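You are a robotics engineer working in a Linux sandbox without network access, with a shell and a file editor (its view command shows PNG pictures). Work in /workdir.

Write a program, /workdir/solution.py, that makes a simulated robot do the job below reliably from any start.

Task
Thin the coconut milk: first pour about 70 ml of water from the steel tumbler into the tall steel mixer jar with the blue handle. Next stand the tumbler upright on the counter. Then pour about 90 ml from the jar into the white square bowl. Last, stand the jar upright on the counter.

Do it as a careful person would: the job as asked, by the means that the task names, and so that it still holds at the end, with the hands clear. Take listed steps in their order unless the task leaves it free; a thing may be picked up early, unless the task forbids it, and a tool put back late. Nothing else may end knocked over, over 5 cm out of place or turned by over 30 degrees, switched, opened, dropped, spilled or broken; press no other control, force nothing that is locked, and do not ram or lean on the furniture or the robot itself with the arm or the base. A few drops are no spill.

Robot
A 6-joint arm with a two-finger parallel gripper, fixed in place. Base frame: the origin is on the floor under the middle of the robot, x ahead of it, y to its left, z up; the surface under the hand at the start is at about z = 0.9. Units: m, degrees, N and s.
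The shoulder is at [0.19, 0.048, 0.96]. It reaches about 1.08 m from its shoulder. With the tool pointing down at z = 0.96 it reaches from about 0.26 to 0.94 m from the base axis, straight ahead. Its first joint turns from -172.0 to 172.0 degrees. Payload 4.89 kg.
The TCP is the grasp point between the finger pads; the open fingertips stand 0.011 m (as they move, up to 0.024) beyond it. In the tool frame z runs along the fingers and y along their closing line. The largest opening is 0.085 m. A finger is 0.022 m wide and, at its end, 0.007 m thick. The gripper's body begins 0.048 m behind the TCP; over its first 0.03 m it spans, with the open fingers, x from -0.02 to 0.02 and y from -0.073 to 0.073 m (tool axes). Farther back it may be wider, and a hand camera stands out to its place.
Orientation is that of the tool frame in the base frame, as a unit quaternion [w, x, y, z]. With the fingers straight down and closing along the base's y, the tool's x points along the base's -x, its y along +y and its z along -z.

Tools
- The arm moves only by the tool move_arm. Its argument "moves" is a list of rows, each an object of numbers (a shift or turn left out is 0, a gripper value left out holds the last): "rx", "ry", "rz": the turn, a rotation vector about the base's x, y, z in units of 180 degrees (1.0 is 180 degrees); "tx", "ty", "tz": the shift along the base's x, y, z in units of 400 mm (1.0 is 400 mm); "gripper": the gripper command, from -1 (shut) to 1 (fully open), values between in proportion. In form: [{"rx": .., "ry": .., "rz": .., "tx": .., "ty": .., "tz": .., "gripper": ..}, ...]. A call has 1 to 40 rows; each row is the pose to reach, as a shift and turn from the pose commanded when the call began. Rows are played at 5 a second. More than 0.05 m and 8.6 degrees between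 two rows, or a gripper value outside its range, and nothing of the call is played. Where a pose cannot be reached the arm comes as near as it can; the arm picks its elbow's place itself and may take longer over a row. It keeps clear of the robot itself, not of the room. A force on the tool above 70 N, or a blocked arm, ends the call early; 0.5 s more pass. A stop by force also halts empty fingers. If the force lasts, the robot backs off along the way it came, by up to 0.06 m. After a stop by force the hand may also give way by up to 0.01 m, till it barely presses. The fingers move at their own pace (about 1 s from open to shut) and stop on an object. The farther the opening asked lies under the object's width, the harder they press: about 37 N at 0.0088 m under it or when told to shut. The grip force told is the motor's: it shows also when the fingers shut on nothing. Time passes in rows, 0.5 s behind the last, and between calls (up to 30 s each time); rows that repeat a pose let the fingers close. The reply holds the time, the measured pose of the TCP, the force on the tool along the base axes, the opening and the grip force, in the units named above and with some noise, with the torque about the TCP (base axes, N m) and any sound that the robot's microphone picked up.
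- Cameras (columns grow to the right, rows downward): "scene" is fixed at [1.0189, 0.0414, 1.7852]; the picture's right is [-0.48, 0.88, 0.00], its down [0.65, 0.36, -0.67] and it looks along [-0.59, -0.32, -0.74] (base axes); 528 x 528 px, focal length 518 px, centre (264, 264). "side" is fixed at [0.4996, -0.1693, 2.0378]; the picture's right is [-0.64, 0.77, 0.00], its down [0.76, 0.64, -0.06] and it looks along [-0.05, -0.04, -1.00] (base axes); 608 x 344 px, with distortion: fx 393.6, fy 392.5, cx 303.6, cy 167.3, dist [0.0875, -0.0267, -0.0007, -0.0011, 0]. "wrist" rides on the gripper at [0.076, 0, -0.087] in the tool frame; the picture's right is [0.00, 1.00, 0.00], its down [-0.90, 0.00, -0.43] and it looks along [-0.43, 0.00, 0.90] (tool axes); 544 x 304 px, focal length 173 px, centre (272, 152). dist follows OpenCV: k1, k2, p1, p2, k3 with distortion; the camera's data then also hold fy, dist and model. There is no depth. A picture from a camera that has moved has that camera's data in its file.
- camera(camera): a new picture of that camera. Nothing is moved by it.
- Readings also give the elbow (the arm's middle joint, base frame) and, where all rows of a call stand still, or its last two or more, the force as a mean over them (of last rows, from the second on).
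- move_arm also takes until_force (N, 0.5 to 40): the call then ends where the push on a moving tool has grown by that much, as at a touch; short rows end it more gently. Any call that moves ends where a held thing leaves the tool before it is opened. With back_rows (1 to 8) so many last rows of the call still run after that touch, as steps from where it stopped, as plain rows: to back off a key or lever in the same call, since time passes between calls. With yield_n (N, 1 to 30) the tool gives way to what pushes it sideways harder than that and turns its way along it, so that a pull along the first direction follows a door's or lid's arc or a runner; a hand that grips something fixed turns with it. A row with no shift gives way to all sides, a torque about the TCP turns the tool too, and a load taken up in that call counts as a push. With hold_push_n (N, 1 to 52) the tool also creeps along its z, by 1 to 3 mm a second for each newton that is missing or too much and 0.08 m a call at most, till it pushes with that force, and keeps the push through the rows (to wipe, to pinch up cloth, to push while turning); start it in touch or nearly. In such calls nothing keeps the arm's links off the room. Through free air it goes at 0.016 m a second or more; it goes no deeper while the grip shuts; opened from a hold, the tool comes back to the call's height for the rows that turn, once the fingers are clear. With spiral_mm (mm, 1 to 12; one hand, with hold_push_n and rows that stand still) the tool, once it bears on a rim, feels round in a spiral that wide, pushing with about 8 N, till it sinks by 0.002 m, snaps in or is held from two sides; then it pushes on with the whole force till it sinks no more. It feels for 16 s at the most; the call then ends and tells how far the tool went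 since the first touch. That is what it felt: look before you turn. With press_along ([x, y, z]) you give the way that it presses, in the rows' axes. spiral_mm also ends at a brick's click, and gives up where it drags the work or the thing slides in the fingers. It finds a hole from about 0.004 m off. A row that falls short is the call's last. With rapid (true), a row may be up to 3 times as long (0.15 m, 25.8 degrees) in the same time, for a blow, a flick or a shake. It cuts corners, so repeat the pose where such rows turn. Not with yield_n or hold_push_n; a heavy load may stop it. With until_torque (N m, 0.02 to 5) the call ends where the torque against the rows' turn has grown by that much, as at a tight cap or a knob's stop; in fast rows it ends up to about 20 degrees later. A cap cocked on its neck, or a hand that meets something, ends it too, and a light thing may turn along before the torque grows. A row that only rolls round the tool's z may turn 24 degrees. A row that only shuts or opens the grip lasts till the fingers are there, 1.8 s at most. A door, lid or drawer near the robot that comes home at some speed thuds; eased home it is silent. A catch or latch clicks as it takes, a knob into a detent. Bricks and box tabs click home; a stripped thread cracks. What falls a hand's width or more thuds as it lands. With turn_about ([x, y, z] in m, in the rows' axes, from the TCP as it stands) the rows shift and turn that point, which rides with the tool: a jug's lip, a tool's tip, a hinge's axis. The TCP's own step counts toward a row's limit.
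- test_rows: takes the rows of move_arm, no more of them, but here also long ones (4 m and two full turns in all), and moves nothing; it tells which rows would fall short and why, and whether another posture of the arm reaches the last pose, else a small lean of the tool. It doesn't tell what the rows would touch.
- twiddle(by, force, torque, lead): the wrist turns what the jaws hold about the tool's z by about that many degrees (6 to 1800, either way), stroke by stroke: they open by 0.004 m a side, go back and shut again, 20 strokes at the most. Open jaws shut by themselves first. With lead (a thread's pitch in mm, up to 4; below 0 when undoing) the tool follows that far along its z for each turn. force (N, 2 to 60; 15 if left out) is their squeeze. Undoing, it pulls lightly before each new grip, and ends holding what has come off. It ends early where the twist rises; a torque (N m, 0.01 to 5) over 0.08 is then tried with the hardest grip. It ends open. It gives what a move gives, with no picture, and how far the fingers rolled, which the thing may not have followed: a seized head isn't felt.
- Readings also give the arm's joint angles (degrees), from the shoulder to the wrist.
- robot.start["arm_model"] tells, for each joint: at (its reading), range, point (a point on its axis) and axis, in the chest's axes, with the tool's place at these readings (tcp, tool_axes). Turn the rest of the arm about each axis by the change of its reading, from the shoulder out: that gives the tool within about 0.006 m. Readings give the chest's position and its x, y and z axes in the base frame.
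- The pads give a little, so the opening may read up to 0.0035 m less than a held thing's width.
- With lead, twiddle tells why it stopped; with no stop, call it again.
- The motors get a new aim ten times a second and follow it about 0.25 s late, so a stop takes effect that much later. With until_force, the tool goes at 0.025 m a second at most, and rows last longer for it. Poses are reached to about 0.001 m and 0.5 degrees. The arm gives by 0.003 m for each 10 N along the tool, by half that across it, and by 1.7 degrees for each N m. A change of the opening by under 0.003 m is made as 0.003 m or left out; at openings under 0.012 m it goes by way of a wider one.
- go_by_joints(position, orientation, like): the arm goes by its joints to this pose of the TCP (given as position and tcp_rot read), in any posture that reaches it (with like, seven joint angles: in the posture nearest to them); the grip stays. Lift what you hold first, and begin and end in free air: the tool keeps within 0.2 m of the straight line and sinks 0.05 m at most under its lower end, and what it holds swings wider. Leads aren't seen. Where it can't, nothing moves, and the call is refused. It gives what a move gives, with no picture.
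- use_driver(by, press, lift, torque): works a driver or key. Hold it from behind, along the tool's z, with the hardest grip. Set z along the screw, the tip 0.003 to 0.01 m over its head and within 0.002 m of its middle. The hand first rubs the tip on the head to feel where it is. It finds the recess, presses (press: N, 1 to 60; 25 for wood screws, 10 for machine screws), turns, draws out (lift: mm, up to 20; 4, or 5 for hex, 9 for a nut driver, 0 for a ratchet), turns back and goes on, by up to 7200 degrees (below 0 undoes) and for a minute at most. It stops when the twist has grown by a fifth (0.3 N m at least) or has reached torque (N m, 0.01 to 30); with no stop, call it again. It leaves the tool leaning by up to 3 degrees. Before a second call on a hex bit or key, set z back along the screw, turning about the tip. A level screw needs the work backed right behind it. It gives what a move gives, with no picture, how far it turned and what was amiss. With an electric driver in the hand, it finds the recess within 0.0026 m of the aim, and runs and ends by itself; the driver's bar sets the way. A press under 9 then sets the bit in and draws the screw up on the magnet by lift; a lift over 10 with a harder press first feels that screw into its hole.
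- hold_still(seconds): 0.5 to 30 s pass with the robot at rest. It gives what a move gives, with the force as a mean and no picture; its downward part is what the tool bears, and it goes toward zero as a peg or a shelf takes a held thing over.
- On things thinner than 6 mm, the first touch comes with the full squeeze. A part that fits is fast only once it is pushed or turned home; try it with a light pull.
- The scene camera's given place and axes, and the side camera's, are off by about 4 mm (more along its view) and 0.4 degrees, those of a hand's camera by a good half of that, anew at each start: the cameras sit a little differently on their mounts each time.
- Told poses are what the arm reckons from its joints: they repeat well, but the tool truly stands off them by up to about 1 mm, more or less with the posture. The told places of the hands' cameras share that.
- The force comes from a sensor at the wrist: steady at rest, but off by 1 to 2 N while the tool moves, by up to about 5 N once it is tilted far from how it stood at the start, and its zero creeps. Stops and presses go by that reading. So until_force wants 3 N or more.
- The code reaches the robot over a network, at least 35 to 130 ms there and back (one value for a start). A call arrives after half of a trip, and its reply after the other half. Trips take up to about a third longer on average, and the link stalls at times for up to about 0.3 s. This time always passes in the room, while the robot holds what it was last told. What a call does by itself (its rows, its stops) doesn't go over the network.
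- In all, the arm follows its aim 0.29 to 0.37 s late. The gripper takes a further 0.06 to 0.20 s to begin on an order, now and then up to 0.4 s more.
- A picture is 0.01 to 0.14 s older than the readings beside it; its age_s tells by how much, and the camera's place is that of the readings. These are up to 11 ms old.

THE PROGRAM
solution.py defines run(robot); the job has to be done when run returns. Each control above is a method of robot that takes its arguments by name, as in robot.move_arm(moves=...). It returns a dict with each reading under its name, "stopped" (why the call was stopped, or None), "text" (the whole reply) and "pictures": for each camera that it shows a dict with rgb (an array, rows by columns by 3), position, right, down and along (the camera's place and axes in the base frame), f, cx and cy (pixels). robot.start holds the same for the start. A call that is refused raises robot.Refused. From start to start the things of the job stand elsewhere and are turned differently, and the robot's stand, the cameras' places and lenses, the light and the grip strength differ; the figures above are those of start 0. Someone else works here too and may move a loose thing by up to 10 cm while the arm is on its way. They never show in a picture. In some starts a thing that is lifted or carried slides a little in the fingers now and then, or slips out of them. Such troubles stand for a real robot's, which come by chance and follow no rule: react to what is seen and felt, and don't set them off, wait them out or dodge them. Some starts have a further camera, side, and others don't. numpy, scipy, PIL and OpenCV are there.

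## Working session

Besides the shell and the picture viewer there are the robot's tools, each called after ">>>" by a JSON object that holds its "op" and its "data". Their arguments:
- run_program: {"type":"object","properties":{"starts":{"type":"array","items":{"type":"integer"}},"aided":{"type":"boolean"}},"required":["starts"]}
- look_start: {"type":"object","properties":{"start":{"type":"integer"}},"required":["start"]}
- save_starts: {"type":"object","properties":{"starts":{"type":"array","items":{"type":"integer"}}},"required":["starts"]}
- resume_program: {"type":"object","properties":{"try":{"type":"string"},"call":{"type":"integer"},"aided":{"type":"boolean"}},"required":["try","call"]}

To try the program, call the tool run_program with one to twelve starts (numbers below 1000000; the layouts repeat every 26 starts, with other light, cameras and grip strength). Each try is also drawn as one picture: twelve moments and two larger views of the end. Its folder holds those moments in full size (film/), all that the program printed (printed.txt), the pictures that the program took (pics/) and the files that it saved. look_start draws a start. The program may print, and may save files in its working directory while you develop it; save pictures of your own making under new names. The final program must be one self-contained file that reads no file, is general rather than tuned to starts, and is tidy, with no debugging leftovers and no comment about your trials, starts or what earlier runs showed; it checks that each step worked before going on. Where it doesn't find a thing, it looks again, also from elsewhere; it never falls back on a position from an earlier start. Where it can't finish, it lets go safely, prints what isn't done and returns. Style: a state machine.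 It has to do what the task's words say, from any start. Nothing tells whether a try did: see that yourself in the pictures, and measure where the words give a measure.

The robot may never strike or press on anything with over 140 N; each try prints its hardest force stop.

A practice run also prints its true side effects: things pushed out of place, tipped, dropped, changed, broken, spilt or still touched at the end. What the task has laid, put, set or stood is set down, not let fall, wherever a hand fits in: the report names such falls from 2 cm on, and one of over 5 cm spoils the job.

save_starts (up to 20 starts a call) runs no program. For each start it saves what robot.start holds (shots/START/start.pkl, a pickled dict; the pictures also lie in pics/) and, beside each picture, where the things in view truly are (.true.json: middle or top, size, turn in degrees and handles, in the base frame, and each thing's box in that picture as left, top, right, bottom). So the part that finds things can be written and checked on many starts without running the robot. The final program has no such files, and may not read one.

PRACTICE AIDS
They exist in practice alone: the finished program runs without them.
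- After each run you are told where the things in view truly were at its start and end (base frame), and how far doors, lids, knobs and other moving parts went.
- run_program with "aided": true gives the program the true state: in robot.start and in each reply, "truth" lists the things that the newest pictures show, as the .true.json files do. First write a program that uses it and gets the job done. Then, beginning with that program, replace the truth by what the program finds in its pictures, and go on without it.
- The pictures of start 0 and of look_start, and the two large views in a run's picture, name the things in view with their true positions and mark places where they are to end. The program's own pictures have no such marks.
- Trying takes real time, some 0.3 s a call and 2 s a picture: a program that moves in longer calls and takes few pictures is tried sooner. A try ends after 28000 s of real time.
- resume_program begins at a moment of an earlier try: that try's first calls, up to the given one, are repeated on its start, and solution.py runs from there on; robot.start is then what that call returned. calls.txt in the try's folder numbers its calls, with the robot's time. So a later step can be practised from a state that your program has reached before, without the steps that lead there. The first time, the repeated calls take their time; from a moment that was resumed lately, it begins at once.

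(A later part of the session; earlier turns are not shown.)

>>> {"op": "run_program", "data": {"starts": [0,11,5,9], "aided": true}}

```text
start 0: the program ran to its end; ended at 245 s after 178 calls; force stops 0; side effects: spilled 9 ml or g; something was spilt; picture: runs/010_start0/film.png
truly, at the start (base frame, m): steel tumbler middle [0.487, -0.556, 0.953], turned -9.0 degrees; mixer jar middle [0.43, -0.236, 1.008], turned -175.0 degrees; black granite counter top [0.8, -0.35, 0.9], turned -90.0 degrees; square bowl middle [0.741, -0.133, 0.932], turned -79.0 degrees
truly, at the end (base frame, m): steel tumbler middle [0.489, -0.557, 0.953], turned -6.0 degrees; mixer jar middle [0.438, -0.229, 1.008], turned -180.0 degrees; black granite counter top [0.8, -0.35, 0.9], turned -90.0 degrees; square bowl middle [0.741, -0.133, 0.932], turned -78.0 degrees; chilli paste bowl middle [0.635, -0.153, 0.918], turned -90.0 degrees; square plate middle [0.695, -0.094, 0.908], turned -85.0 degrees; strainer middle [0.847, -0.344, 0.976], turned -139.0 degrees; coconut pulp middle [0.911, -0.29, 0.967]; steel pot middle [0.913, -0.289, 0.95], turned -90.0 degrees; teaspoon middle [0.9, 0.015, 0.907], turned -6.0 degrees; measuring jug middle [0.7, 0.185, 0.972], turned -110.0 degrees
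truly, parts that move: mixer speed dial turns from 0 (shut) to 105 (open) degrees: -0 at the start, -0 to -0 on the way, -0 at the end
2141, 1.1472]
th62 t 189.7 F [-1.6, -3.49, -13.64] M [0.73, -0.49, -0.12] gap 0.0027 32.3 p [0.6722, -0.2141, 1.1472]
th62 t 190.7 F [-1.64, -3.5, -13.59] M [0.72, -0.51, -0.11] gap 0.0027 32.9 p [0.6722, -0.2141, 1.1472]
th62 t 191.8 F [-1.63, -3.54, -13.57] M [0.73, -0.49, -0.12] gap 0.0027 32.1 p [0.6722, -0.2141, 1.1472]
th62 t 192.8 F [-1.65, -3.55, -13.57] M [0.73, -0.51, -0.11] gap 0.0027 32.3 p [0.6722, -0.2141, 1.1472]
th62 t 193.9 F [-1.65, -3.55, -13.54] M [0.74, -0.52, -0.1] gap 0.0027 33.1 p [0.6722, -0.2141, 1.1472]
th62 t 194.9 F [-1.64, -3.54, -13.5] M [0.76, -0.52, -0.11] gap 0.0027 32.2 p [0.6722, -0.2141, 1.1472]
th62 t 195.9 F [-1.63, -3.57, -13.46] M [0.75, -0.5, -0.13] gap 0.0027 32.7 p [0.6722, -0.2141, 1.1472]
th62 t 197.0 F [-1.63, -3.56, -13.46] M [0.75, -0.53, -0.12] gap 0.0027 32.3 p [0.6722, -0.2141, 1.1472]
th62 t 198.0 F [-1.62, -3.58, -13.46] M [0.75, -0.51, -0.12] gap 0.0027 32.6 p [0.6722, -0.2141, 1.1472]
th62 t 199.1 F [-1.61, -3.55, -13.43] M [0.71, -0.5, -0.1] gap 0.0027 32.7 p [0.6722, -0.2141, 1.1472]
th62 t 200.1 F [-1.61, -3.58, -13.44] M [0.75, -0.5, -0.13] gap 0.0027 33.0 p [0.6722, -0.2141, 1.1472]
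th62 t 201.2 F [-1.62, -3.58, -13.4] M [0.74, -0.5, -0.12] gap 0.0027 33.1 p [0.6722, -0.2141, 1.1472]
th62 t 202.2 F [-1.62, -3.58, -13.43] M [0.79, -0.52, -0.14] gap 0.0027 32.6 p [0.6722, -0.2141, 1.1472]
th62 t 203.2 F [-1.59, -3.58, -13.46] M [0.76, -0.52, -0.12] gap 0.0027 33.2 p [0.6722, -0.2141, 1.1473]
     jback57 [0.643, -0.273, 1.051] -76.0 tilt 57 [0.892, 1.21]
     jback45 [0.641, -0.274, 1.059] -83.0 tilt 44 [0.899, 1.219]
     jback20 [0.643, -0.272, 1.068] -90.0 tilt 21 [0.925, 1.21]
     jback0 [0.656, -0.256, 1.058] -91.0 tilt 3 [0.946, 1.17]
STOP stopped in row 5: the force on the tool changed by as much as was asked; the commanded pose now lies on the row's line, as far along as the tool got
time_s: 233.3
position: [0.4066, -0.1902, 1.1122]
tcp_rot: [0.041, 0.905, 0.423, 0.019]
contact_force: [-0.9, 0.7, -7.7]
moment: [0.33, 0.38, 0.03]
finger_gap: 0.0027
finger_force: 32.7
joint angles: [-49.2, -19.6, 0.0, 111.9, 97.4, 89.1, 80.8]
elbow: [-0.0281, 0.1119, 1.36]
joints allow a turn about the tool's z of: [90.0, -250.0]
chest position: [-0.0, 0.0001, 0.96]
chest axes: [[1.0, 0.0, -0.0001], [0.0, 1.0, 0.0], [0.0001, 0.0, 1.0]]
stopped in row 5: the force on the tool changed by as much as was asked; the commanded pose now lies on the row's line, as far along as the tool got [ 0.4071 -0.1919  1.095 ]

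start 11: the program ran to its end; ended at 268 s after 184 calls; force stops 0; side effects: none; picture: runs/010_start11/film.png
truly, at the start (base frame, m): steel tumbler middle [0.577, -0.578, 0.953], turned 34.0 degrees; mixer jar middle [0.466, -0.255, 1.008], turned -89.0 degrees; black granite counter top [0.8, -0.3, 0.9], turned -90.0 degrees; square bowl middle [0.741, -0.083, 0.932], turned -79.0 degrees
truly, at the end (base frame, m): steel tumbler middle [0.578, -0.578, 0.953], turned 34.0 degrees; mixer jar middle [0.465, -0.252, 1.008], turned -88.0 degrees; black granite counter top [0.8, -0.3, 0.9], turned -90.0 degrees; square bowl middle [0.741, -0.083, 0.932], turned -79.0 degrees; chilli paste bowl middle [0.635, -0.103, 0.918], turned -90.0 degrees; square plate middle [0.695, -0.044, 0.908], turned -85.0 degrees; strainer middle [0.847, -0.294, 0.976], turned -139.0 degrees; coconut pulp middle [0.911, -0.24, 0.967]; steel pot middle [0.913, -0.239, 0.95], turned -90.0 degrees; teaspoon middle [0.9, 0.065, 0.907], turned -6.0 degrees; steel bowl middle [0.9, 0.175, 0.928], turned -90.0 degrees; measuring jug middle [0.7, 0.235, 0.972], turned -110.0 degrees
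truly, parts that move: mixer speed dial turns from 0 (shut) to 105 (open) degrees: -0 at the start, -0 to -0 on the way, -0 at the end; mixer reset button slides from 0 (shut) to 3 (open) mm: -0 at the start, -0 to -0 on the way, -0 at the end
.0048 21.7 p [0.6749, -0.1614, 1.1506]
th64 t 206.2 F [0.69, 1.23, -11.75] M [0.46, -0.3, 0.08] gap 0.0048 21.6 p [0.6749, -0.1613, 1.1506]
th64 t 207.4 F [0.69, 1.24, -11.69] M [0.45, -0.3, 0.09] gap 0.0048 22.1 p [0.6749, -0.1613, 1.1506]
th64 t 208.6 F [0.72, 1.26, -11.62] M [0.41, -0.27, 0.08] gap 0.0048 22.3 p [0.6749, -0.1613, 1.1506]
th64 t 209.7 F [0.73, 1.24, -11.59] M [0.49, -0.31, 0.06] gap 0.0048 22.5 p [0.6749, -0.1613, 1.1506]
th64 t 210.8 F [0.73, 1.26, -11.62] M [0.46, -0.29, 0.06] gap 0.0048 21.7 p [0.6749, -0.1613, 1.1506]
th64 t 211.9 F [0.76, 1.25, -11.6] M [0.47, -0.3, 0.08] gap 0.0048 22.4 p [0.6749, -0.1613, 1.1506]
th64 t 213.1 F [0.78, 1.26, -11.65] M [0.47, -0.29, 0.07] gap 0.0048 22.3 p [0.6749, -0.1613, 1.1506]
th64 t 214.2 F [0.78, 1.26, -11.66] M [0.49, -0.3, 0.04] gap 0.0048 21.6 p [0.6749, -0.1613, 1.1506]
th64 t 215.3 F [0.78, 1.21, -11.65] M [0.47, -0.29, 0.05] gap 0.0048 21.9 p [0.6749, -0.1613, 1.1506]
th64 t 216.5 F [0.75, 1.23, -11.66] M [0.46, -0.27, 0.06] gap 0.0048 22.3 p [0.6749, -0.1613, 1.1506]
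th64 t 217.6 F [0.78, 1.25, -11.66] M [0.45, -0.29, 0.07] gap 0.0048 22.2 p [0.6749, -0.1613, 1.1506]
th64 t 218.7 F [0.78, 1.26, -11.66] M [0.45, -0.28, 0.07] gap 0.0048 22.5 p [0.6749, -0.1613, 1.1506]
th64 t 219.8 F [0.78, 1.28, -11.65] M [0.45, -0.27, 0.08] gap 0.0048 21.8 p [0.6749, -0.1613, 1.1507]
th64 t 220.9 F [0.77, 1.29, -11.67] M [0.46, -0.29, 0.06] gap 0.0048 22.7 p [0.6749, -0.1613, 1.1506]
     jback59 [0.652, -0.219, 1.055] -68.0 tilt 59 [0.898, 1.212]
     jback45 [0.649, -0.222, 1.065] -76.0 tilt 45 [0.905, 1.224]
     jback20 [0.648, -0.221, 1.074] -83.0 tilt 21 [0.932, 1.217]
     jback0 [0.659, -0.207, 1.065] -85.0 tilt 2 [0.955, 1.176]
STOP stopped in row 8: the force on the tool changed by as much as was asked; the commanded pose now lies on the row's line, as far along as the tool got
time_s: 252.2
position: [0.42, -0.2748, 1.0975]
tcp_rot: [0.016, 0.376, 0.926, 0.039]
contact_force: [0.7, 0.1, -9.8]
moment: [-0.5, 0.45, -0.06]
finger_gap: 0.0048
finger_force: 22.0
joint angles: [-57.2, -8.1, 0.0, 104.0, 94.9, 85.3, -13.1]
elbow: [0.0338, 0.054, 1.3807]
joints allow a turn about the tool's z of: [180.0, -160.0]
chest position: [0.0001, -0.0002, 0.96]
chest axes: [[1.0, 0.0, -0.0002], [0.0, 1.0, 0.0001], [0.0002, -0.0001, 1.0]]
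stopped in row 8: the force on the tool changed by as much as was asked; the commanded pose now lies on the row's line, as far along as the tool got [ 0.4204 -0.2748  1.095 ]

start 5: the program ran to its end; ended at 263 s after 184 calls; force stops 0; side effects: none; picture: runs/010_start5/film.png
truly, at the start (base frame, m): steel tumbler middle [0.423, -0.706, 0.953], turned 38.0 degrees; mixer jar middle [0.426, -0.103, 1.008], turned -160.0 degrees; black granite counter top [0.8, -0.3, 0.9], turned -90.0 degrees; square bowl middle [0.741, -0.083, 0.932], turned -79.0 degrees
truly, at the end (base frame, m): steel tumbler middle [0.423, -0.706, 0.953], turned 38.0 degrees; mixer jar middle [0.429, -0.1, 1.008], turned -158.0 degrees; black granite counter top [0.8, -0.3, 0.9], turned -90.0 degrees; square bowl middle [0.741, -0.083, 0.932], turned -79.0 degrees; chilli paste bowl middle [0.635, -0.103, 0.918], turned -90.0 degrees; square plate middle [0.695, -0.044, 0.908], turned -85.0 degrees; strainer middle [0.847, -0.294, 0.976], turned -139.0 degrees; coconut pulp middle [0.911, -0.24, 0.967]; steel pot middle [0.913, -0.239, 0.95], turned -90.0 degrees; teaspoon middle [0.9, 0.065, 0.907], turned -6.0 degrees; steel bowl middle [0.9, 0.175, 0.928], turned -90.0 degrees; measuring jug middle [0.7, 0.235, 0.972], turned -110.0 degrees
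truly, parts that move: top right counter unit drawer slides from 0 (shut) to 475 (open) mm: 0 at the start, 0 to 0 on the way, 0 at the end; second right counter unit drawer slides from 0 (shut) to 475 (open) mm: 0 at the start, 0 to 0 on the way, 0 at the end; socket switch turns from -8 (shut) to 8 (open) degrees: 8 at the start, 8 to 8 on the way, 8 at the end
6, -0.1609, 1.1508]
th64 t 205.3 F [-2.11, -2.8, -12.61] M [0.63, -0.37, 0.06] gap 0.0048 27.6 p [0.6746, -0.1609, 1.1508]
th64 t 206.4 F [-2.16, -2.79, -12.54] M [0.61, -0.38, 0.1] gap 0.0048 27.5 p [0.6746, -0.1609, 1.1508]
th64 t 207.7 F [-2.15, -2.79, -12.54] M [0.62, -0.37, 0.07] gap 0.0048 27.3 p [0.6746, -0.1609, 1.1508]
th64 t 208.8 F [-2.13, -2.78, -12.54] M [0.62, -0.34, 0.04] gap 0.0048 27.1 p [0.6746, -0.1609, 1.1508]
th64 t 210.0 F [-2.15, -2.77, -12.55] M [0.61, -0.35, 0.05] gap 0.0048 27.1 p [0.6746, -0.1609, 1.1508]
th64 t 211.2 F [-2.1, -2.79, -12.5] M [0.63, -0.35, 0.04] gap 0.0048 27.5 p [0.6746, -0.1609, 1.1508]
th64 t 212.3 F [-2.11, -2.79, -12.5] M [0.61, -0.35, 0.06] gap 0.0048 27.1 p [0.6746, -0.1609, 1.1508]
th64 t 213.4 F [-2.11, -2.77, -12.48] M [0.62, -0.37, 0.06] gap 0.0048 26.8 p [0.6746, -0.1609, 1.1508]
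th64 t 214.6 F [-2.1, -2.76, -12.51] M [0.6, -0.33, 0.04] gap 0.0048 26.9 p [0.6746, -0.1609, 1.1508]
th64 t 215.7 F [-2.09, -2.73, -12.48] M [0.6, -0.35, 0.06] gap 0.0048 27.2 p [0.6746, -0.1609, 1.1508]
th64 t 216.8 F [-2.06, -2.76, -12.48] M [0.62, -0.35, 0.05] gap 0.0048 27.5 p [0.6746, -0.1609, 1.1508]
th64 t 217.9 F [-2.1, -2.75, -12.47] M [0.62, -0.35, 0.04] gap 0.0048 27.3 p [0.6746, -0.1609, 1.1508]
th64 t 219.1 F [-2.12, -2.76, -12.44] M [0.59, -0.36, 0.07] gap 0.0048 26.8 p [0.6746, -0.1609, 1.1508]
th64 t 220.2 F [-2.11, -2.73, -12.41] M [0.61, -0.36, 0.05] gap 0.0048 27.3 p [0.6746, -0.1609, 1.1508]
     jback59 [0.651, -0.218, 1.056] -68.0 tilt 59 [0.899, 1.212]
     jback45 [0.648, -0.222, 1.065] -76.0 tilt 45 [0.905, 1.224]
     jback20 [0.647, -0.219, 1.076] -84.0 tilt 21 [0.934, 1.217]
     jback0 [0.658, -0.207, 1.066] -85.0 tilt 3 [0.954, 1.177]
STOP stopped in row 8: the force on the tool changed by as much as was asked; the commanded pose now lies on the row's line, as far along as the tool got
time_s: 252.0
position: [0.3924, -0.0659, 1.0974]
tcp_rot: [0.035, 0.844, 0.535, 0.022]
contact_force: [-0.6, 0.6, -10.5]
moment: [0.15, 0.39, -0.03]
finger_gap: 0.0048
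finger_force: 27.3
joint angles: [-35.2, -28.4, 0.0, 118.9, 95.3, 89.2, 80.1]
elbow: [-0.101, 0.1219, 1.3338]
joints allow a turn about the tool's z of: [90.0, -250.0]
chest position: [0.0001, 0.0, 0.9599]
chest axes: [[1.0, 0.0, -0.0001], [0.0, 1.0, 0.0], [0.0001, 0.0, 1.0]]
stopped in row 8: the force on the tool changed by as much as was asked; the commanded pose now lies on the row's line, as far along as the tool got [ 0.3925 -0.0663  1.095 ]

start 9: the program ran to its end; ended at 233 s after 171 calls; force stops 0; side effects: tumbler tipped; tumbler was dropped, not set down; picture: runs/010_start9/film.png
truly, at the start (base frame, m): steel tumbler middle [0.382, -0.602, 0.953], turned 53.0 degrees; mixer jar middle [0.518, -0.331, 1.008], turned 94.0 degrees; black granite counter top [0.8, -0.35, 0.9], turned -90.0 degrees; square bowl middle [0.741, -0.133, 0.932], turned -79.0 degrees
truly, at the end (base frame, m): steel tumbler middle [0.506, -0.361, 1.034], turned 74.0 degrees; mixer jar middle [0.509, -0.336, 1.008], turned 91.0 degrees; black granite counter top [0.8, -0.35, 0.9], turned -90.0 degrees; square bowl middle [0.741, -0.133, 0.932], turned -79.0 degrees; chilli paste bowl middle [0.635, -0.153, 0.918], turned -90.0 degrees; square plate middle [0.695, -0.094, 0.908], turned -85.0 degrees; strainer middle [0.847, -0.344, 0.976], turned -139.0 degrees; coconut pulp middle [0.911, -0.29, 0.967]; steel pot middle [0.913, -0.289, 0.95], turned -90.0 degrees; teaspoon middle [0.9, 0.015, 0.907], turned -6.0 degrees; steel bowl middle [0.9, 0.125, 0.928], turned -90.0 degrees; measuring jug middle [0.7, 0.185, 0.972], turned -110.0 degrees
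truly, parts that move: top right counter unit drawer slides from 0 (shut) to 475 (open) mm: 0 at the start, 0 to 0 on the way, 0 at the end; right counter cupboard door turns from 0 (shut) to 108 (open) degrees: 0 at the start, 0 to 0 on the way, 0 at the end
2171, 1.1446]
th60 t 178.7 F [-0.33, 5.68, -16.34] M [-0.21, -0.34, 0.53] gap 0.0048 18.9 p [0.6705, -0.2171, 1.1446]
th60 t 179.7 F [-0.33, 5.72, -16.27] M [-0.22, -0.32, 0.51] gap 0.0048 18.9 p [0.6705, -0.2171, 1.1446]
th60 t 180.8 F [-0.33, 5.69, -16.29] M [-0.23, -0.29, 0.5] gap 0.0048 19.3 p [0.6705, -0.2171, 1.1446]
th60 t 181.9 F [-0.27, 5.7, -16.27] M [-0.21, -0.31, 0.51] gap 0.0048 18.4 p [0.6705, -0.2171, 1.1446]
th60 t 182.9 F [-0.27, 5.7, -16.29] M [-0.21, -0.33, 0.51] gap 0.0048 18.8 p [0.6705, -0.2171, 1.1446]
th60 t 183.9 F [-0.29, 5.74, -16.32] M [-0.25, -0.29, 0.5] gap 0.0048 18.5 p [0.6705, -0.2171, 1.1446]
th60 t 185.0 F [-0.22, 5.67, -16.33] M [-0.19, -0.33, 0.49] gap 0.0048 18.8 p [0.6705, -0.2171, 1.1446]
th60 t 186.0 F [-0.22, 5.72, -16.28] M [-0.23, -0.32, 0.5] gap 0.0048 19.1 p [0.6705, -0.2171, 1.1446]
th60 t 187.1 F [-0.27, 5.72, -16.29] M [-0.23, -0.31, 0.5] gap 0.0048 18.9 p [0.6705, -0.2171, 1.1446]
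th60 t 188.1 F [-0.24, 5.68, -16.27] M [-0.22, -0.31, 0.49] gap 0.0048 18.9 p [0.6705, -0.2171, 1.1446]
th60 t 189.1 F [-0.27, 5.69, -16.26] M [-0.22, -0.33, 0.51] gap 0.0048 19.5 p [0.6705, -0.2171, 1.1446]
th60 t 190.2 F [-0.29, 5.71, -16.23] M [-0.21, -0.31, 0.49] gap 0.0048 18.4 p [0.6705, -0.2171, 1.1446]
th60 t 191.2 F [-0.29, 5.65, -16.22] M [-0.22, -0.3, 0.49] gap 0.0048 19.0 p [0.6705, -0.2171, 1.1446]
th60 t 192.2 F [-0.25, 5.66, -16.26] M [-0.22, -0.31, 0.5] gap 0.0048 18.8 p [0.6705, -0.2171, 1.1446]
     jback55 [0.622, -0.249, 1.054] 173.0 tilt 55 [0.896, 1.212]
     jback45 [0.62, -0.252, 1.063] 178.0 tilt 45 [0.904, 1.222]
     jback20 [0.622, -0.25, 1.072] -175.0 tilt 21 [0.931, 1.213]
     jback0 [0.634, -0.239, 1.061] -176.0 tilt 4 [0.947, 1.175]
STOP stopped in row 5: the force on the tool changed by as much as was asked; the commanded pose now lies on the row's line, as far along as the tool got
time_s: 221.3
position: [0.4706, -0.3148, 1.1038]
tcp_rot: [0.035, 0.909, 0.414, 0.017]
contact_force: [0.3, 0.0, -13.4]
moment: [0.53, 0.47, 0.02]
finger_gap: 0.0056
finger_force: 19.5
joint angles: [-53.0, -1.2, 0.0, 98.1, 101.3, 89.0, 78.0]
elbow: [0.0597, 0.011, 1.3851]
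joints allow a turn about the tool's z of: [90.0, -250.0]
chest position: [0.0004, -0.0001, 0.96]
chest axes: [[1.0, 0.0, -0.0002], [0.0, 1.0, 0.0002], [0.0002, -0.0002, 1.0]]
stopped in row 5: the force on the tool changed by as much as was asked; the commanded pose now lies on the row's line, as far along as the tool got [ 0.4708 -0.3153  1.095 ]
```

```bash
cd /workdir; ls runs; sed 's/ M \[.*gap/ gap/; s/ p \[.*//' runs/010_start0/printed.txt
```

```text
002_start0
003_start0
003_start1
004_start11
005_start11
006_start11
007_start11
008_start11
009_start11
010_start0
010_start11
010_start5
010_start9
az -20.0 [-80.0487  30.5483 114.8245 188.5702  40.0904 140.8287]
     pre [0.487, -0.556, 0.953] -9.0 tilt 0 [0.9, 1.005]
open t 22.0 F [-1.7, 0.04, -0.06] gap 0.0853 0.3
shut t 24.8 F [-1.47, -0.1, 2.65] gap 0.068 36.5
up t 30.4 F [-1.74, -0.2, -3.46] gap 0.068 36.4
psi -10.0
20 38.6 [-0.6, 0.7, -2.3] [0.03, 0.93, -0.081, 0.356] [-83.3, -40.3, 0.0, 120.9, 95.0, 50.2, 111.9] []
     t20a [0.38, -0.22, 1.185] 2.0 tilt 20 [1.12, 1.249]
35 40.4 [-0.5, 1.5, -2.6] [0.021, 0.969, -0.083, 0.232] [-72.6, -33.4, 0.0, 114.3, 94.2, 66.2, 120.0] []
     t35a [0.372, -0.219, 1.175] 3.0 tilt 35 [1.107, 1.243]
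45 41.9 [-0.4, 0.9, -2.5] [0.011, 0.985, -0.085, 0.147] [-65.8, -28.0, 0.0, 109.7, 91.3, 75.9, 125.3] []
     t45a [0.369, -0.218, 1.169] 5.0 tilt 45 [1.101, 1.237]
52 43.3 [-0.2, 0.0, -2.1] [0.007, 0.992, -0.086, 0.087] [-61.3, -24.0, 0.0, 105.6, 87.7, 82.2, 129.1] []
     t52a [0.368, -0.218, 1.17] 7.0 tilt 51 [1.103, 1.236]
58 44.6 [-0.6, 0.2, -2.5] [0.003, 0.996, -0.086, 0.035] [-57.7, -20.5, 0.0, 102.0, 84.2, 87.1, 132.2] []
     t58a [0.368, -0.218, 1.17] 10.0 tilt 56 [1.105, 1.236]
th58 t 45.7 F [-0.66, 0.1, -2.37] gap 0.068 35.0
th58 t 46.8 F [-0.68, 0.1, -2.33] gap 0.068 36.2
th58 t 47.8 F [-0.66, 0.09, -2.32] gap 0.068 35.6
th58 t 48.8 F [-0.7, 0.09, -2.28] gap 0.068 35.6
th58 t 49.9 F [-0.68, 0.1, -2.29] gap 0.068 35.7
th58 t 50.9 F [-0.7, 0.11, -2.27] gap 0.068 35.6
th58 t 52.0 F [-0.69, 0.09, -2.26] gap 0.068 35.8
th58 t 53.0 F [-0.69, 0.11, -2.24] gap 0.068 35.3
64 54.2 [-0.1, 0.1, -2.2] [-0.001, 0.996, -0.087, -0.018] [-54.5, -16.7, 0.0, 98.3, 80.2, 91.5, 135.5] []
     t64a [0.369, -0.218, 1.171] 13.0 tilt 62 [1.108, 1.234]
th64 t 55.3 F [-0.14, 0.15, -2.07] gap 0.068 35.5
th64 t 56.3 F [-0.14, 0.14, -2.0] gap 0.068 35.4
th64 t 57.4 F [-0.13, 0.15, -1.97] gap 0.068 35.2
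th64 t 58.4 F [-0.16, 0.17, -1.97] gap 0.068 35.7
th64 t 59.5 F [-0.17, 0.15, -1.91] gap 0.068 35.6
th64 t 60.5 F [-0.17, 0.14, -1.9] gap 0.068 35.6
th64 t 61.5 F [-0.14, 0.15, -1.89] gap 0.068 35.4
th64 t 62.6 F [-0.17, 0.17, -1.87] gap 0.068 35.6
70 63.8 [0.0, 0.3, -2.3] [-0.007, 0.994, -0.087, -0.068] [-51.8, -13.0, 0.0, 94.8, 75.9, 95.2, 138.4] []
     t70a [0.371, -0.219, 1.171] 17.0 tilt 67 [1.111, 1.232]
th70 t 64.8 F [0.0, 0.31, -2.25] gap 0.068 35.4
th70 t 65.9 F [-0.03, 0.3, -2.18] gap 0.068 35.6
th70 t 66.9 F [-0.02, 0.26, -2.15] gap 0.068 35.6
th70 t 68.0 F [0.05, 0.3, -2.14] gap 0.068 35.2
th70 t 69.0 F [0.02, 0.3, -2.12] gap 0.068 35.5
th70 t 70.0 F [0.07, 0.33, -2.11] gap 0.068 35.3
th70 t 71.1 F [0.05, 0.32, -2.12] gap 0.068 35.4
th70 t 72.1 F [0.06, 0.35, -2.1] gap 0.068 35.3
     back62 [0.369, -0.218, 1.171] 12.0 tilt 60 [1.106, 1.235]
     back45 [0.369, -0.218, 1.168] 5.0 tilt 43 [1.1, 1.237]
     back20 [0.381, -0.22, 1.184] 2.0 tilt 17 [1.121, 1.248]
     back0 [0.397, -0.222, 1.201] 1.0 tilt 3 [1.147, 1.256]
STOP stopped in row 8: the force on the tool changed by as much as was asked; the commanded pose now lies on the row's line, as far along as the tool got
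time_s: 95.4
position: [0.4818, -0.5542, 0.9582]
tcp_rot: [0.089, 0.845, -0.149, 0.505]
contact_force: [-1.5, -0.2, -0.1]
moment: [-0.03, -0.12, 0.08]
finger_gap: 0.0673
finger_force: 32.6
joint angles: [-79.9, 30.4, 0.0, 114.7, 188.1, 40.3, 140.7]
elbow: [0.104, -0.2111, 1.3271]
joints allow a turn about the tool's z of: [30.0, -310.0]
chest position: [-0.0001, 0.0001, 0.96]
chest axes: [[1.0, 0.0, 0.0], [0.0, 1.0, 0.0], [0.0, 0.0, 1.0]]
stopped in row 8: the force on the tool changed by as much as was asked; the commanded pose now lies on the row's line, as far along as the tool got [ 0.4812 -0.5539  0.9583]
(np.float64(0.8710686810221252), -3.839724354387525, -1, np.float64(0.8726646259971648), 0)
open t 116.5 F [-0.48, -0.08, 0.43] gap 0.0432 0.1
shut t 119.5 F [-1.9, 2.89, 0.32] gap 0.0048 35.2
     jshut [0.432, -0.237, 1.008] -175.0 tilt 0 [0.9, 1.115]
up t 123.7 F [-0.43, 0.17, -12.78] gap 0.0048 34.8
     jup [0.431, -0.237, 1.067] -176.0 tilt 1 [0.957, 1.177]
20 142.1 [-1.0, -0.1, -12.8] [-0.048, 0.339, 0.931, -0.124] [-32.1, 19.8, 0.0, 62.3, 79.7, 105.1, 8.3] []
     j20a [0.647, -0.271, 1.073] -88.0 tilt 21 [0.93, 1.215]
35 144.2 [-0.6, -1.3, -12.9] [-0.09, 0.332, 0.907, -0.245] [-25.1, 24.4, 0.0, 58.3, 74.1, 119.0, 17.4] []
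     j35a [0.642, -0.275, 1.065] -87.0 tilt 34 [0.909, 1.221]
45 146.0 [-0.8, -2.2, -12.5] [-0.121, 0.322, 0.882, -0.322] [-20.7, 28.9, 0.0, 54.9, 67.8, 127.3, 24.9] []
     j45a [0.642, -0.273, 1.059] -83.0 tilt 44 [0.899, 1.219]
50 147.3 [-1.0, -2.1, -12.9] [-0.132, 0.318, 0.867, -0.361] [-18.7, 31.3, 0.0, 53.4, 64.4, 131.3, 29.4] []
     j50a [0.645, -0.272, 1.054] -81.0 tilt 49 [0.894, 1.215]
th50 t 148.4 F [-0.79, -2.18, -12.99] gap 0.0027 32.3
th50 t 149.5 F [-0.73, -2.16, -12.94] gap 0.0027 32.7
th50 t 150.5 F [-0.71, -2.16, -12.96] gap 0.0027 32.2
th50 t 151.6 F [-0.7, -2.16, -12.96] gap 0.0027 32.4
53 153.4 [-0.9, -2.4, -13.6] [-0.141, 0.314, 0.856, -0.385] [-17.7, 32.6, 0.0, 52.7, 61.9, 133.6, 32.1] []
     j53a [0.643, -0.273, 1.052] -79.0 tilt 52 [0.892, 1.212]
th53 t 154.5 F [-0.9, -2.55, -13.53] gap 0.0027 32.9
th53 t 155.5 F [-0.91, -2.57, -13.54] gap 0.0027 32.4
th53 t 156.6 F [-0.91, -2.57, -13.53] gap 0.0027 32.6
th53 t 157.6 F [-0.92, -2.57, -13.54] gap 0.0027 32.4
56 158.5 [-1.3, -2.3, -13.6] [-0.149, 0.311, 0.847, -0.406] [-16.7, 34.0, 0.0, 51.6, 59.2, 135.5, 34.9] []
     j56a [0.643, -0.272, 1.051] -77.0 tilt 55 [0.891, 1.21]
th56 t 159.6 F [-1.25, -2.42, -13.33] gap 0.0027 33.1
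th56 t 160.6 F [-1.12, -2.5, -13.27] gap 0.0027 33.1
th56 t 161.7 F [-0.92, -2.63, -13.34] gap 0.0027 32.8
th56 t 162.7 F [-0.95, -2.64, -13.32] gap 0.0027 33.1
58 163.6 [-1.2, -2.8, -13.5] [-0.154, 0.308, 0.839, -0.421] [-16.0, 35.2, 0.0, 50.8, 57.2, 137.0, 37.1] []
     j58a [0.644, -0.272, 1.049] -76.0 tilt 57 [0.891, 1.208]
th58 t 164.7 F [-1.38, -2.87, -13.37] gap 0.0027 32.4
th58 t 165.8 F [-1.42, -2.61, -13.19] gap 0.0027 32.7
th58 t 166.8 F [-1.36, -2.63, -13.23] gap 0.0027 32.4
th58 t 167.8 F [-1.36, -2.61, -13.21] gap 0.0027 32.3
th58 t 168.9 F [-1.35, -2.58, -13.2] gap 0.0027 32.8
th58 t 170.0 F [-1.36, -2.6, -13.19] gap 0.0027 33.4
th58 t 171.0 F [-1.34, -2.6, -13.19] gap 0.0027 32.8
th58 t 172.1 F [-1.36, -2.58, -13.17] gap 0.0027 32.6
th58 t 173.1 F [-1.35, -2.59, -13.2] gap 0.0027 32.2
th58 t 174.2 F [-1.37, -2.6, -13.19] gap 0.0027 32.8
th58 t 175.2 F [-1.37, -2.57, -13.19] gap 0.0027 33.4
th58 t 176.2 F [-1.4, -2.55, -13.21] gap 0.0027 32.5
th58 t 177.3 F [-1.4, -2.54, -13.2] gap 0.0027 32.9
th58 t 178.3 F [-1.41, -2.54, -13.21] gap 0.0027 32.6
th58 t 179.3 F [-1.39, -2.54, -13.22] gap 0.0027 32.8
th58 t 180.4 F [-1.38, -2.55, -13.24] gap 0.0027 33.1
60 181.3 [-1.2, -2.6, -13.8] [-0.16, 0.305, 0.831, -0.437] [-15.4, 36.6, 0.0, 48.6, 53.7, 138.3, 39.4] []
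     j60a [0.644, -0.272, 1.054] -74.0 tilt 59 [0.897, 1.212]
th60 t 182.4 F [-1.24, -2.73, -13.52] gap 0.0027 32.8
th60 t 183.5 F [-1.26, -2.73, -13.52] gap 0.0027 32.2
th60 t 184.5 F [-1.24, -2.73, -13.52] gap 0.0027 32.7
th60 t 185.6 F [-1.21, -2.72, -13.52] gap 0.0027 32.8
62 186.5 [-1.5, -3.3, -14.1] [-0.168, 0.301, 0.824, -0.45] [-14.9, 38.0, 0.0, 46.2, 50.2, 139.4, 41.4] []
     j62a [0.644, -0.271, 1.059] -73.0 tilt 61 [0.903, 1.215]
th62 t 187.6 F [-1.61, -3.48, -13.78] gap 0.0027 32.2
th62 t 188.6 F [-1.61, -3.49, -13.69] gap 0.0027 32.8
th62 t 189.7 F [-1.6, -3.49, -13.64] gap 0.0027 32.3
th62 t 190.7 F [-1.64, -3.5, -13.59] gap 0.0027 32.9
th62 t 191.8 F [-1.63, -3.54, -13.57] gap 0.0027 32.1
th62 t 192.8 F [-1.65, -3.55, -13.57] gap 0.0027 32.3
th62 t 193.9 F [-1.65, -3.55, -13.54] gap 0.0027 33.1
th62 t 194.9 F [-1.64, -3.54, -13.5] gap 0.0027 32.2
th62 t 195.9 F [-1.63, -3.57, -13.46] gap 0.0027 32.7
th62 t 197.0 F [-1.63, -3.56, -13.46] gap 0.0027 32.3
th62 t 198.0 F [-1.62, -3.58, -13.46] gap 0.0027 32.6
th62 t 199.1 F [-1.61, -3.55, -13.43] gap 0.0027 32.7
th62 t 200.1 F [-1.61, -3.58, -13.44] gap 0.0027 33.0
th62 t 201.2 F [-1.62, -3.58, -13.4] gap 0.0027 33.1
th62 t 202.2 F [-1.62, -3.58, -13.43] gap 0.0027 32.6
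th62 t 203.2 F [-1.59, -3.58, -13.46] gap 0.0027 33.2
     jback57 [0.643, -0.273, 1.051] -76.0 tilt 57 [0.892, 1.21]
     jback45 [0.641, -0.274, 1.059] -83.0 tilt 44 [0.899, 1.219]
     jback20 [0.643, -0.272, 1.068] -90.0 tilt 21 [0.925, 1.21]
     jback0 [0.656, -0.256, 1.058] -91.0 tilt 3 [0.946, 1.17]
STOP stopped in row 5: the force on the tool changed by as much as was asked; the commanded pose now lies on the row's line, as far along as the tool got
time_s: 233.3
position: [0.4066, -0.1902, 1.1122]
tcp_rot: [0.041, 0.905, 0.423, 0.019]
contact_force: [-0.9, 0.7, -7.7]
moment: [0.33, 0.38, 0.03]
finger_gap: 0.0027
finger_force: 32.7
joint angles: [-49.2, -19.6, 0.0, 111.9, 97.4, 89.1, 80.8]
elbow: [-0.0281, 0.1119, 1.36]
joints allow a turn about the tool's z of: [90.0, -250.0]
chest position: [-0.0, 0.0001, 0.96]
chest axes: [[1.0, 0.0, -0.0001], [0.0, 1.0, 0.0], [0.0001, 0.0, 1.0]]
stopped in row 5: the force on the tool changed by as much as was asked; the commanded pose now lies on the row's line, as far along as the tool got [ 0.4071 -0.1919  1.095 ]
```

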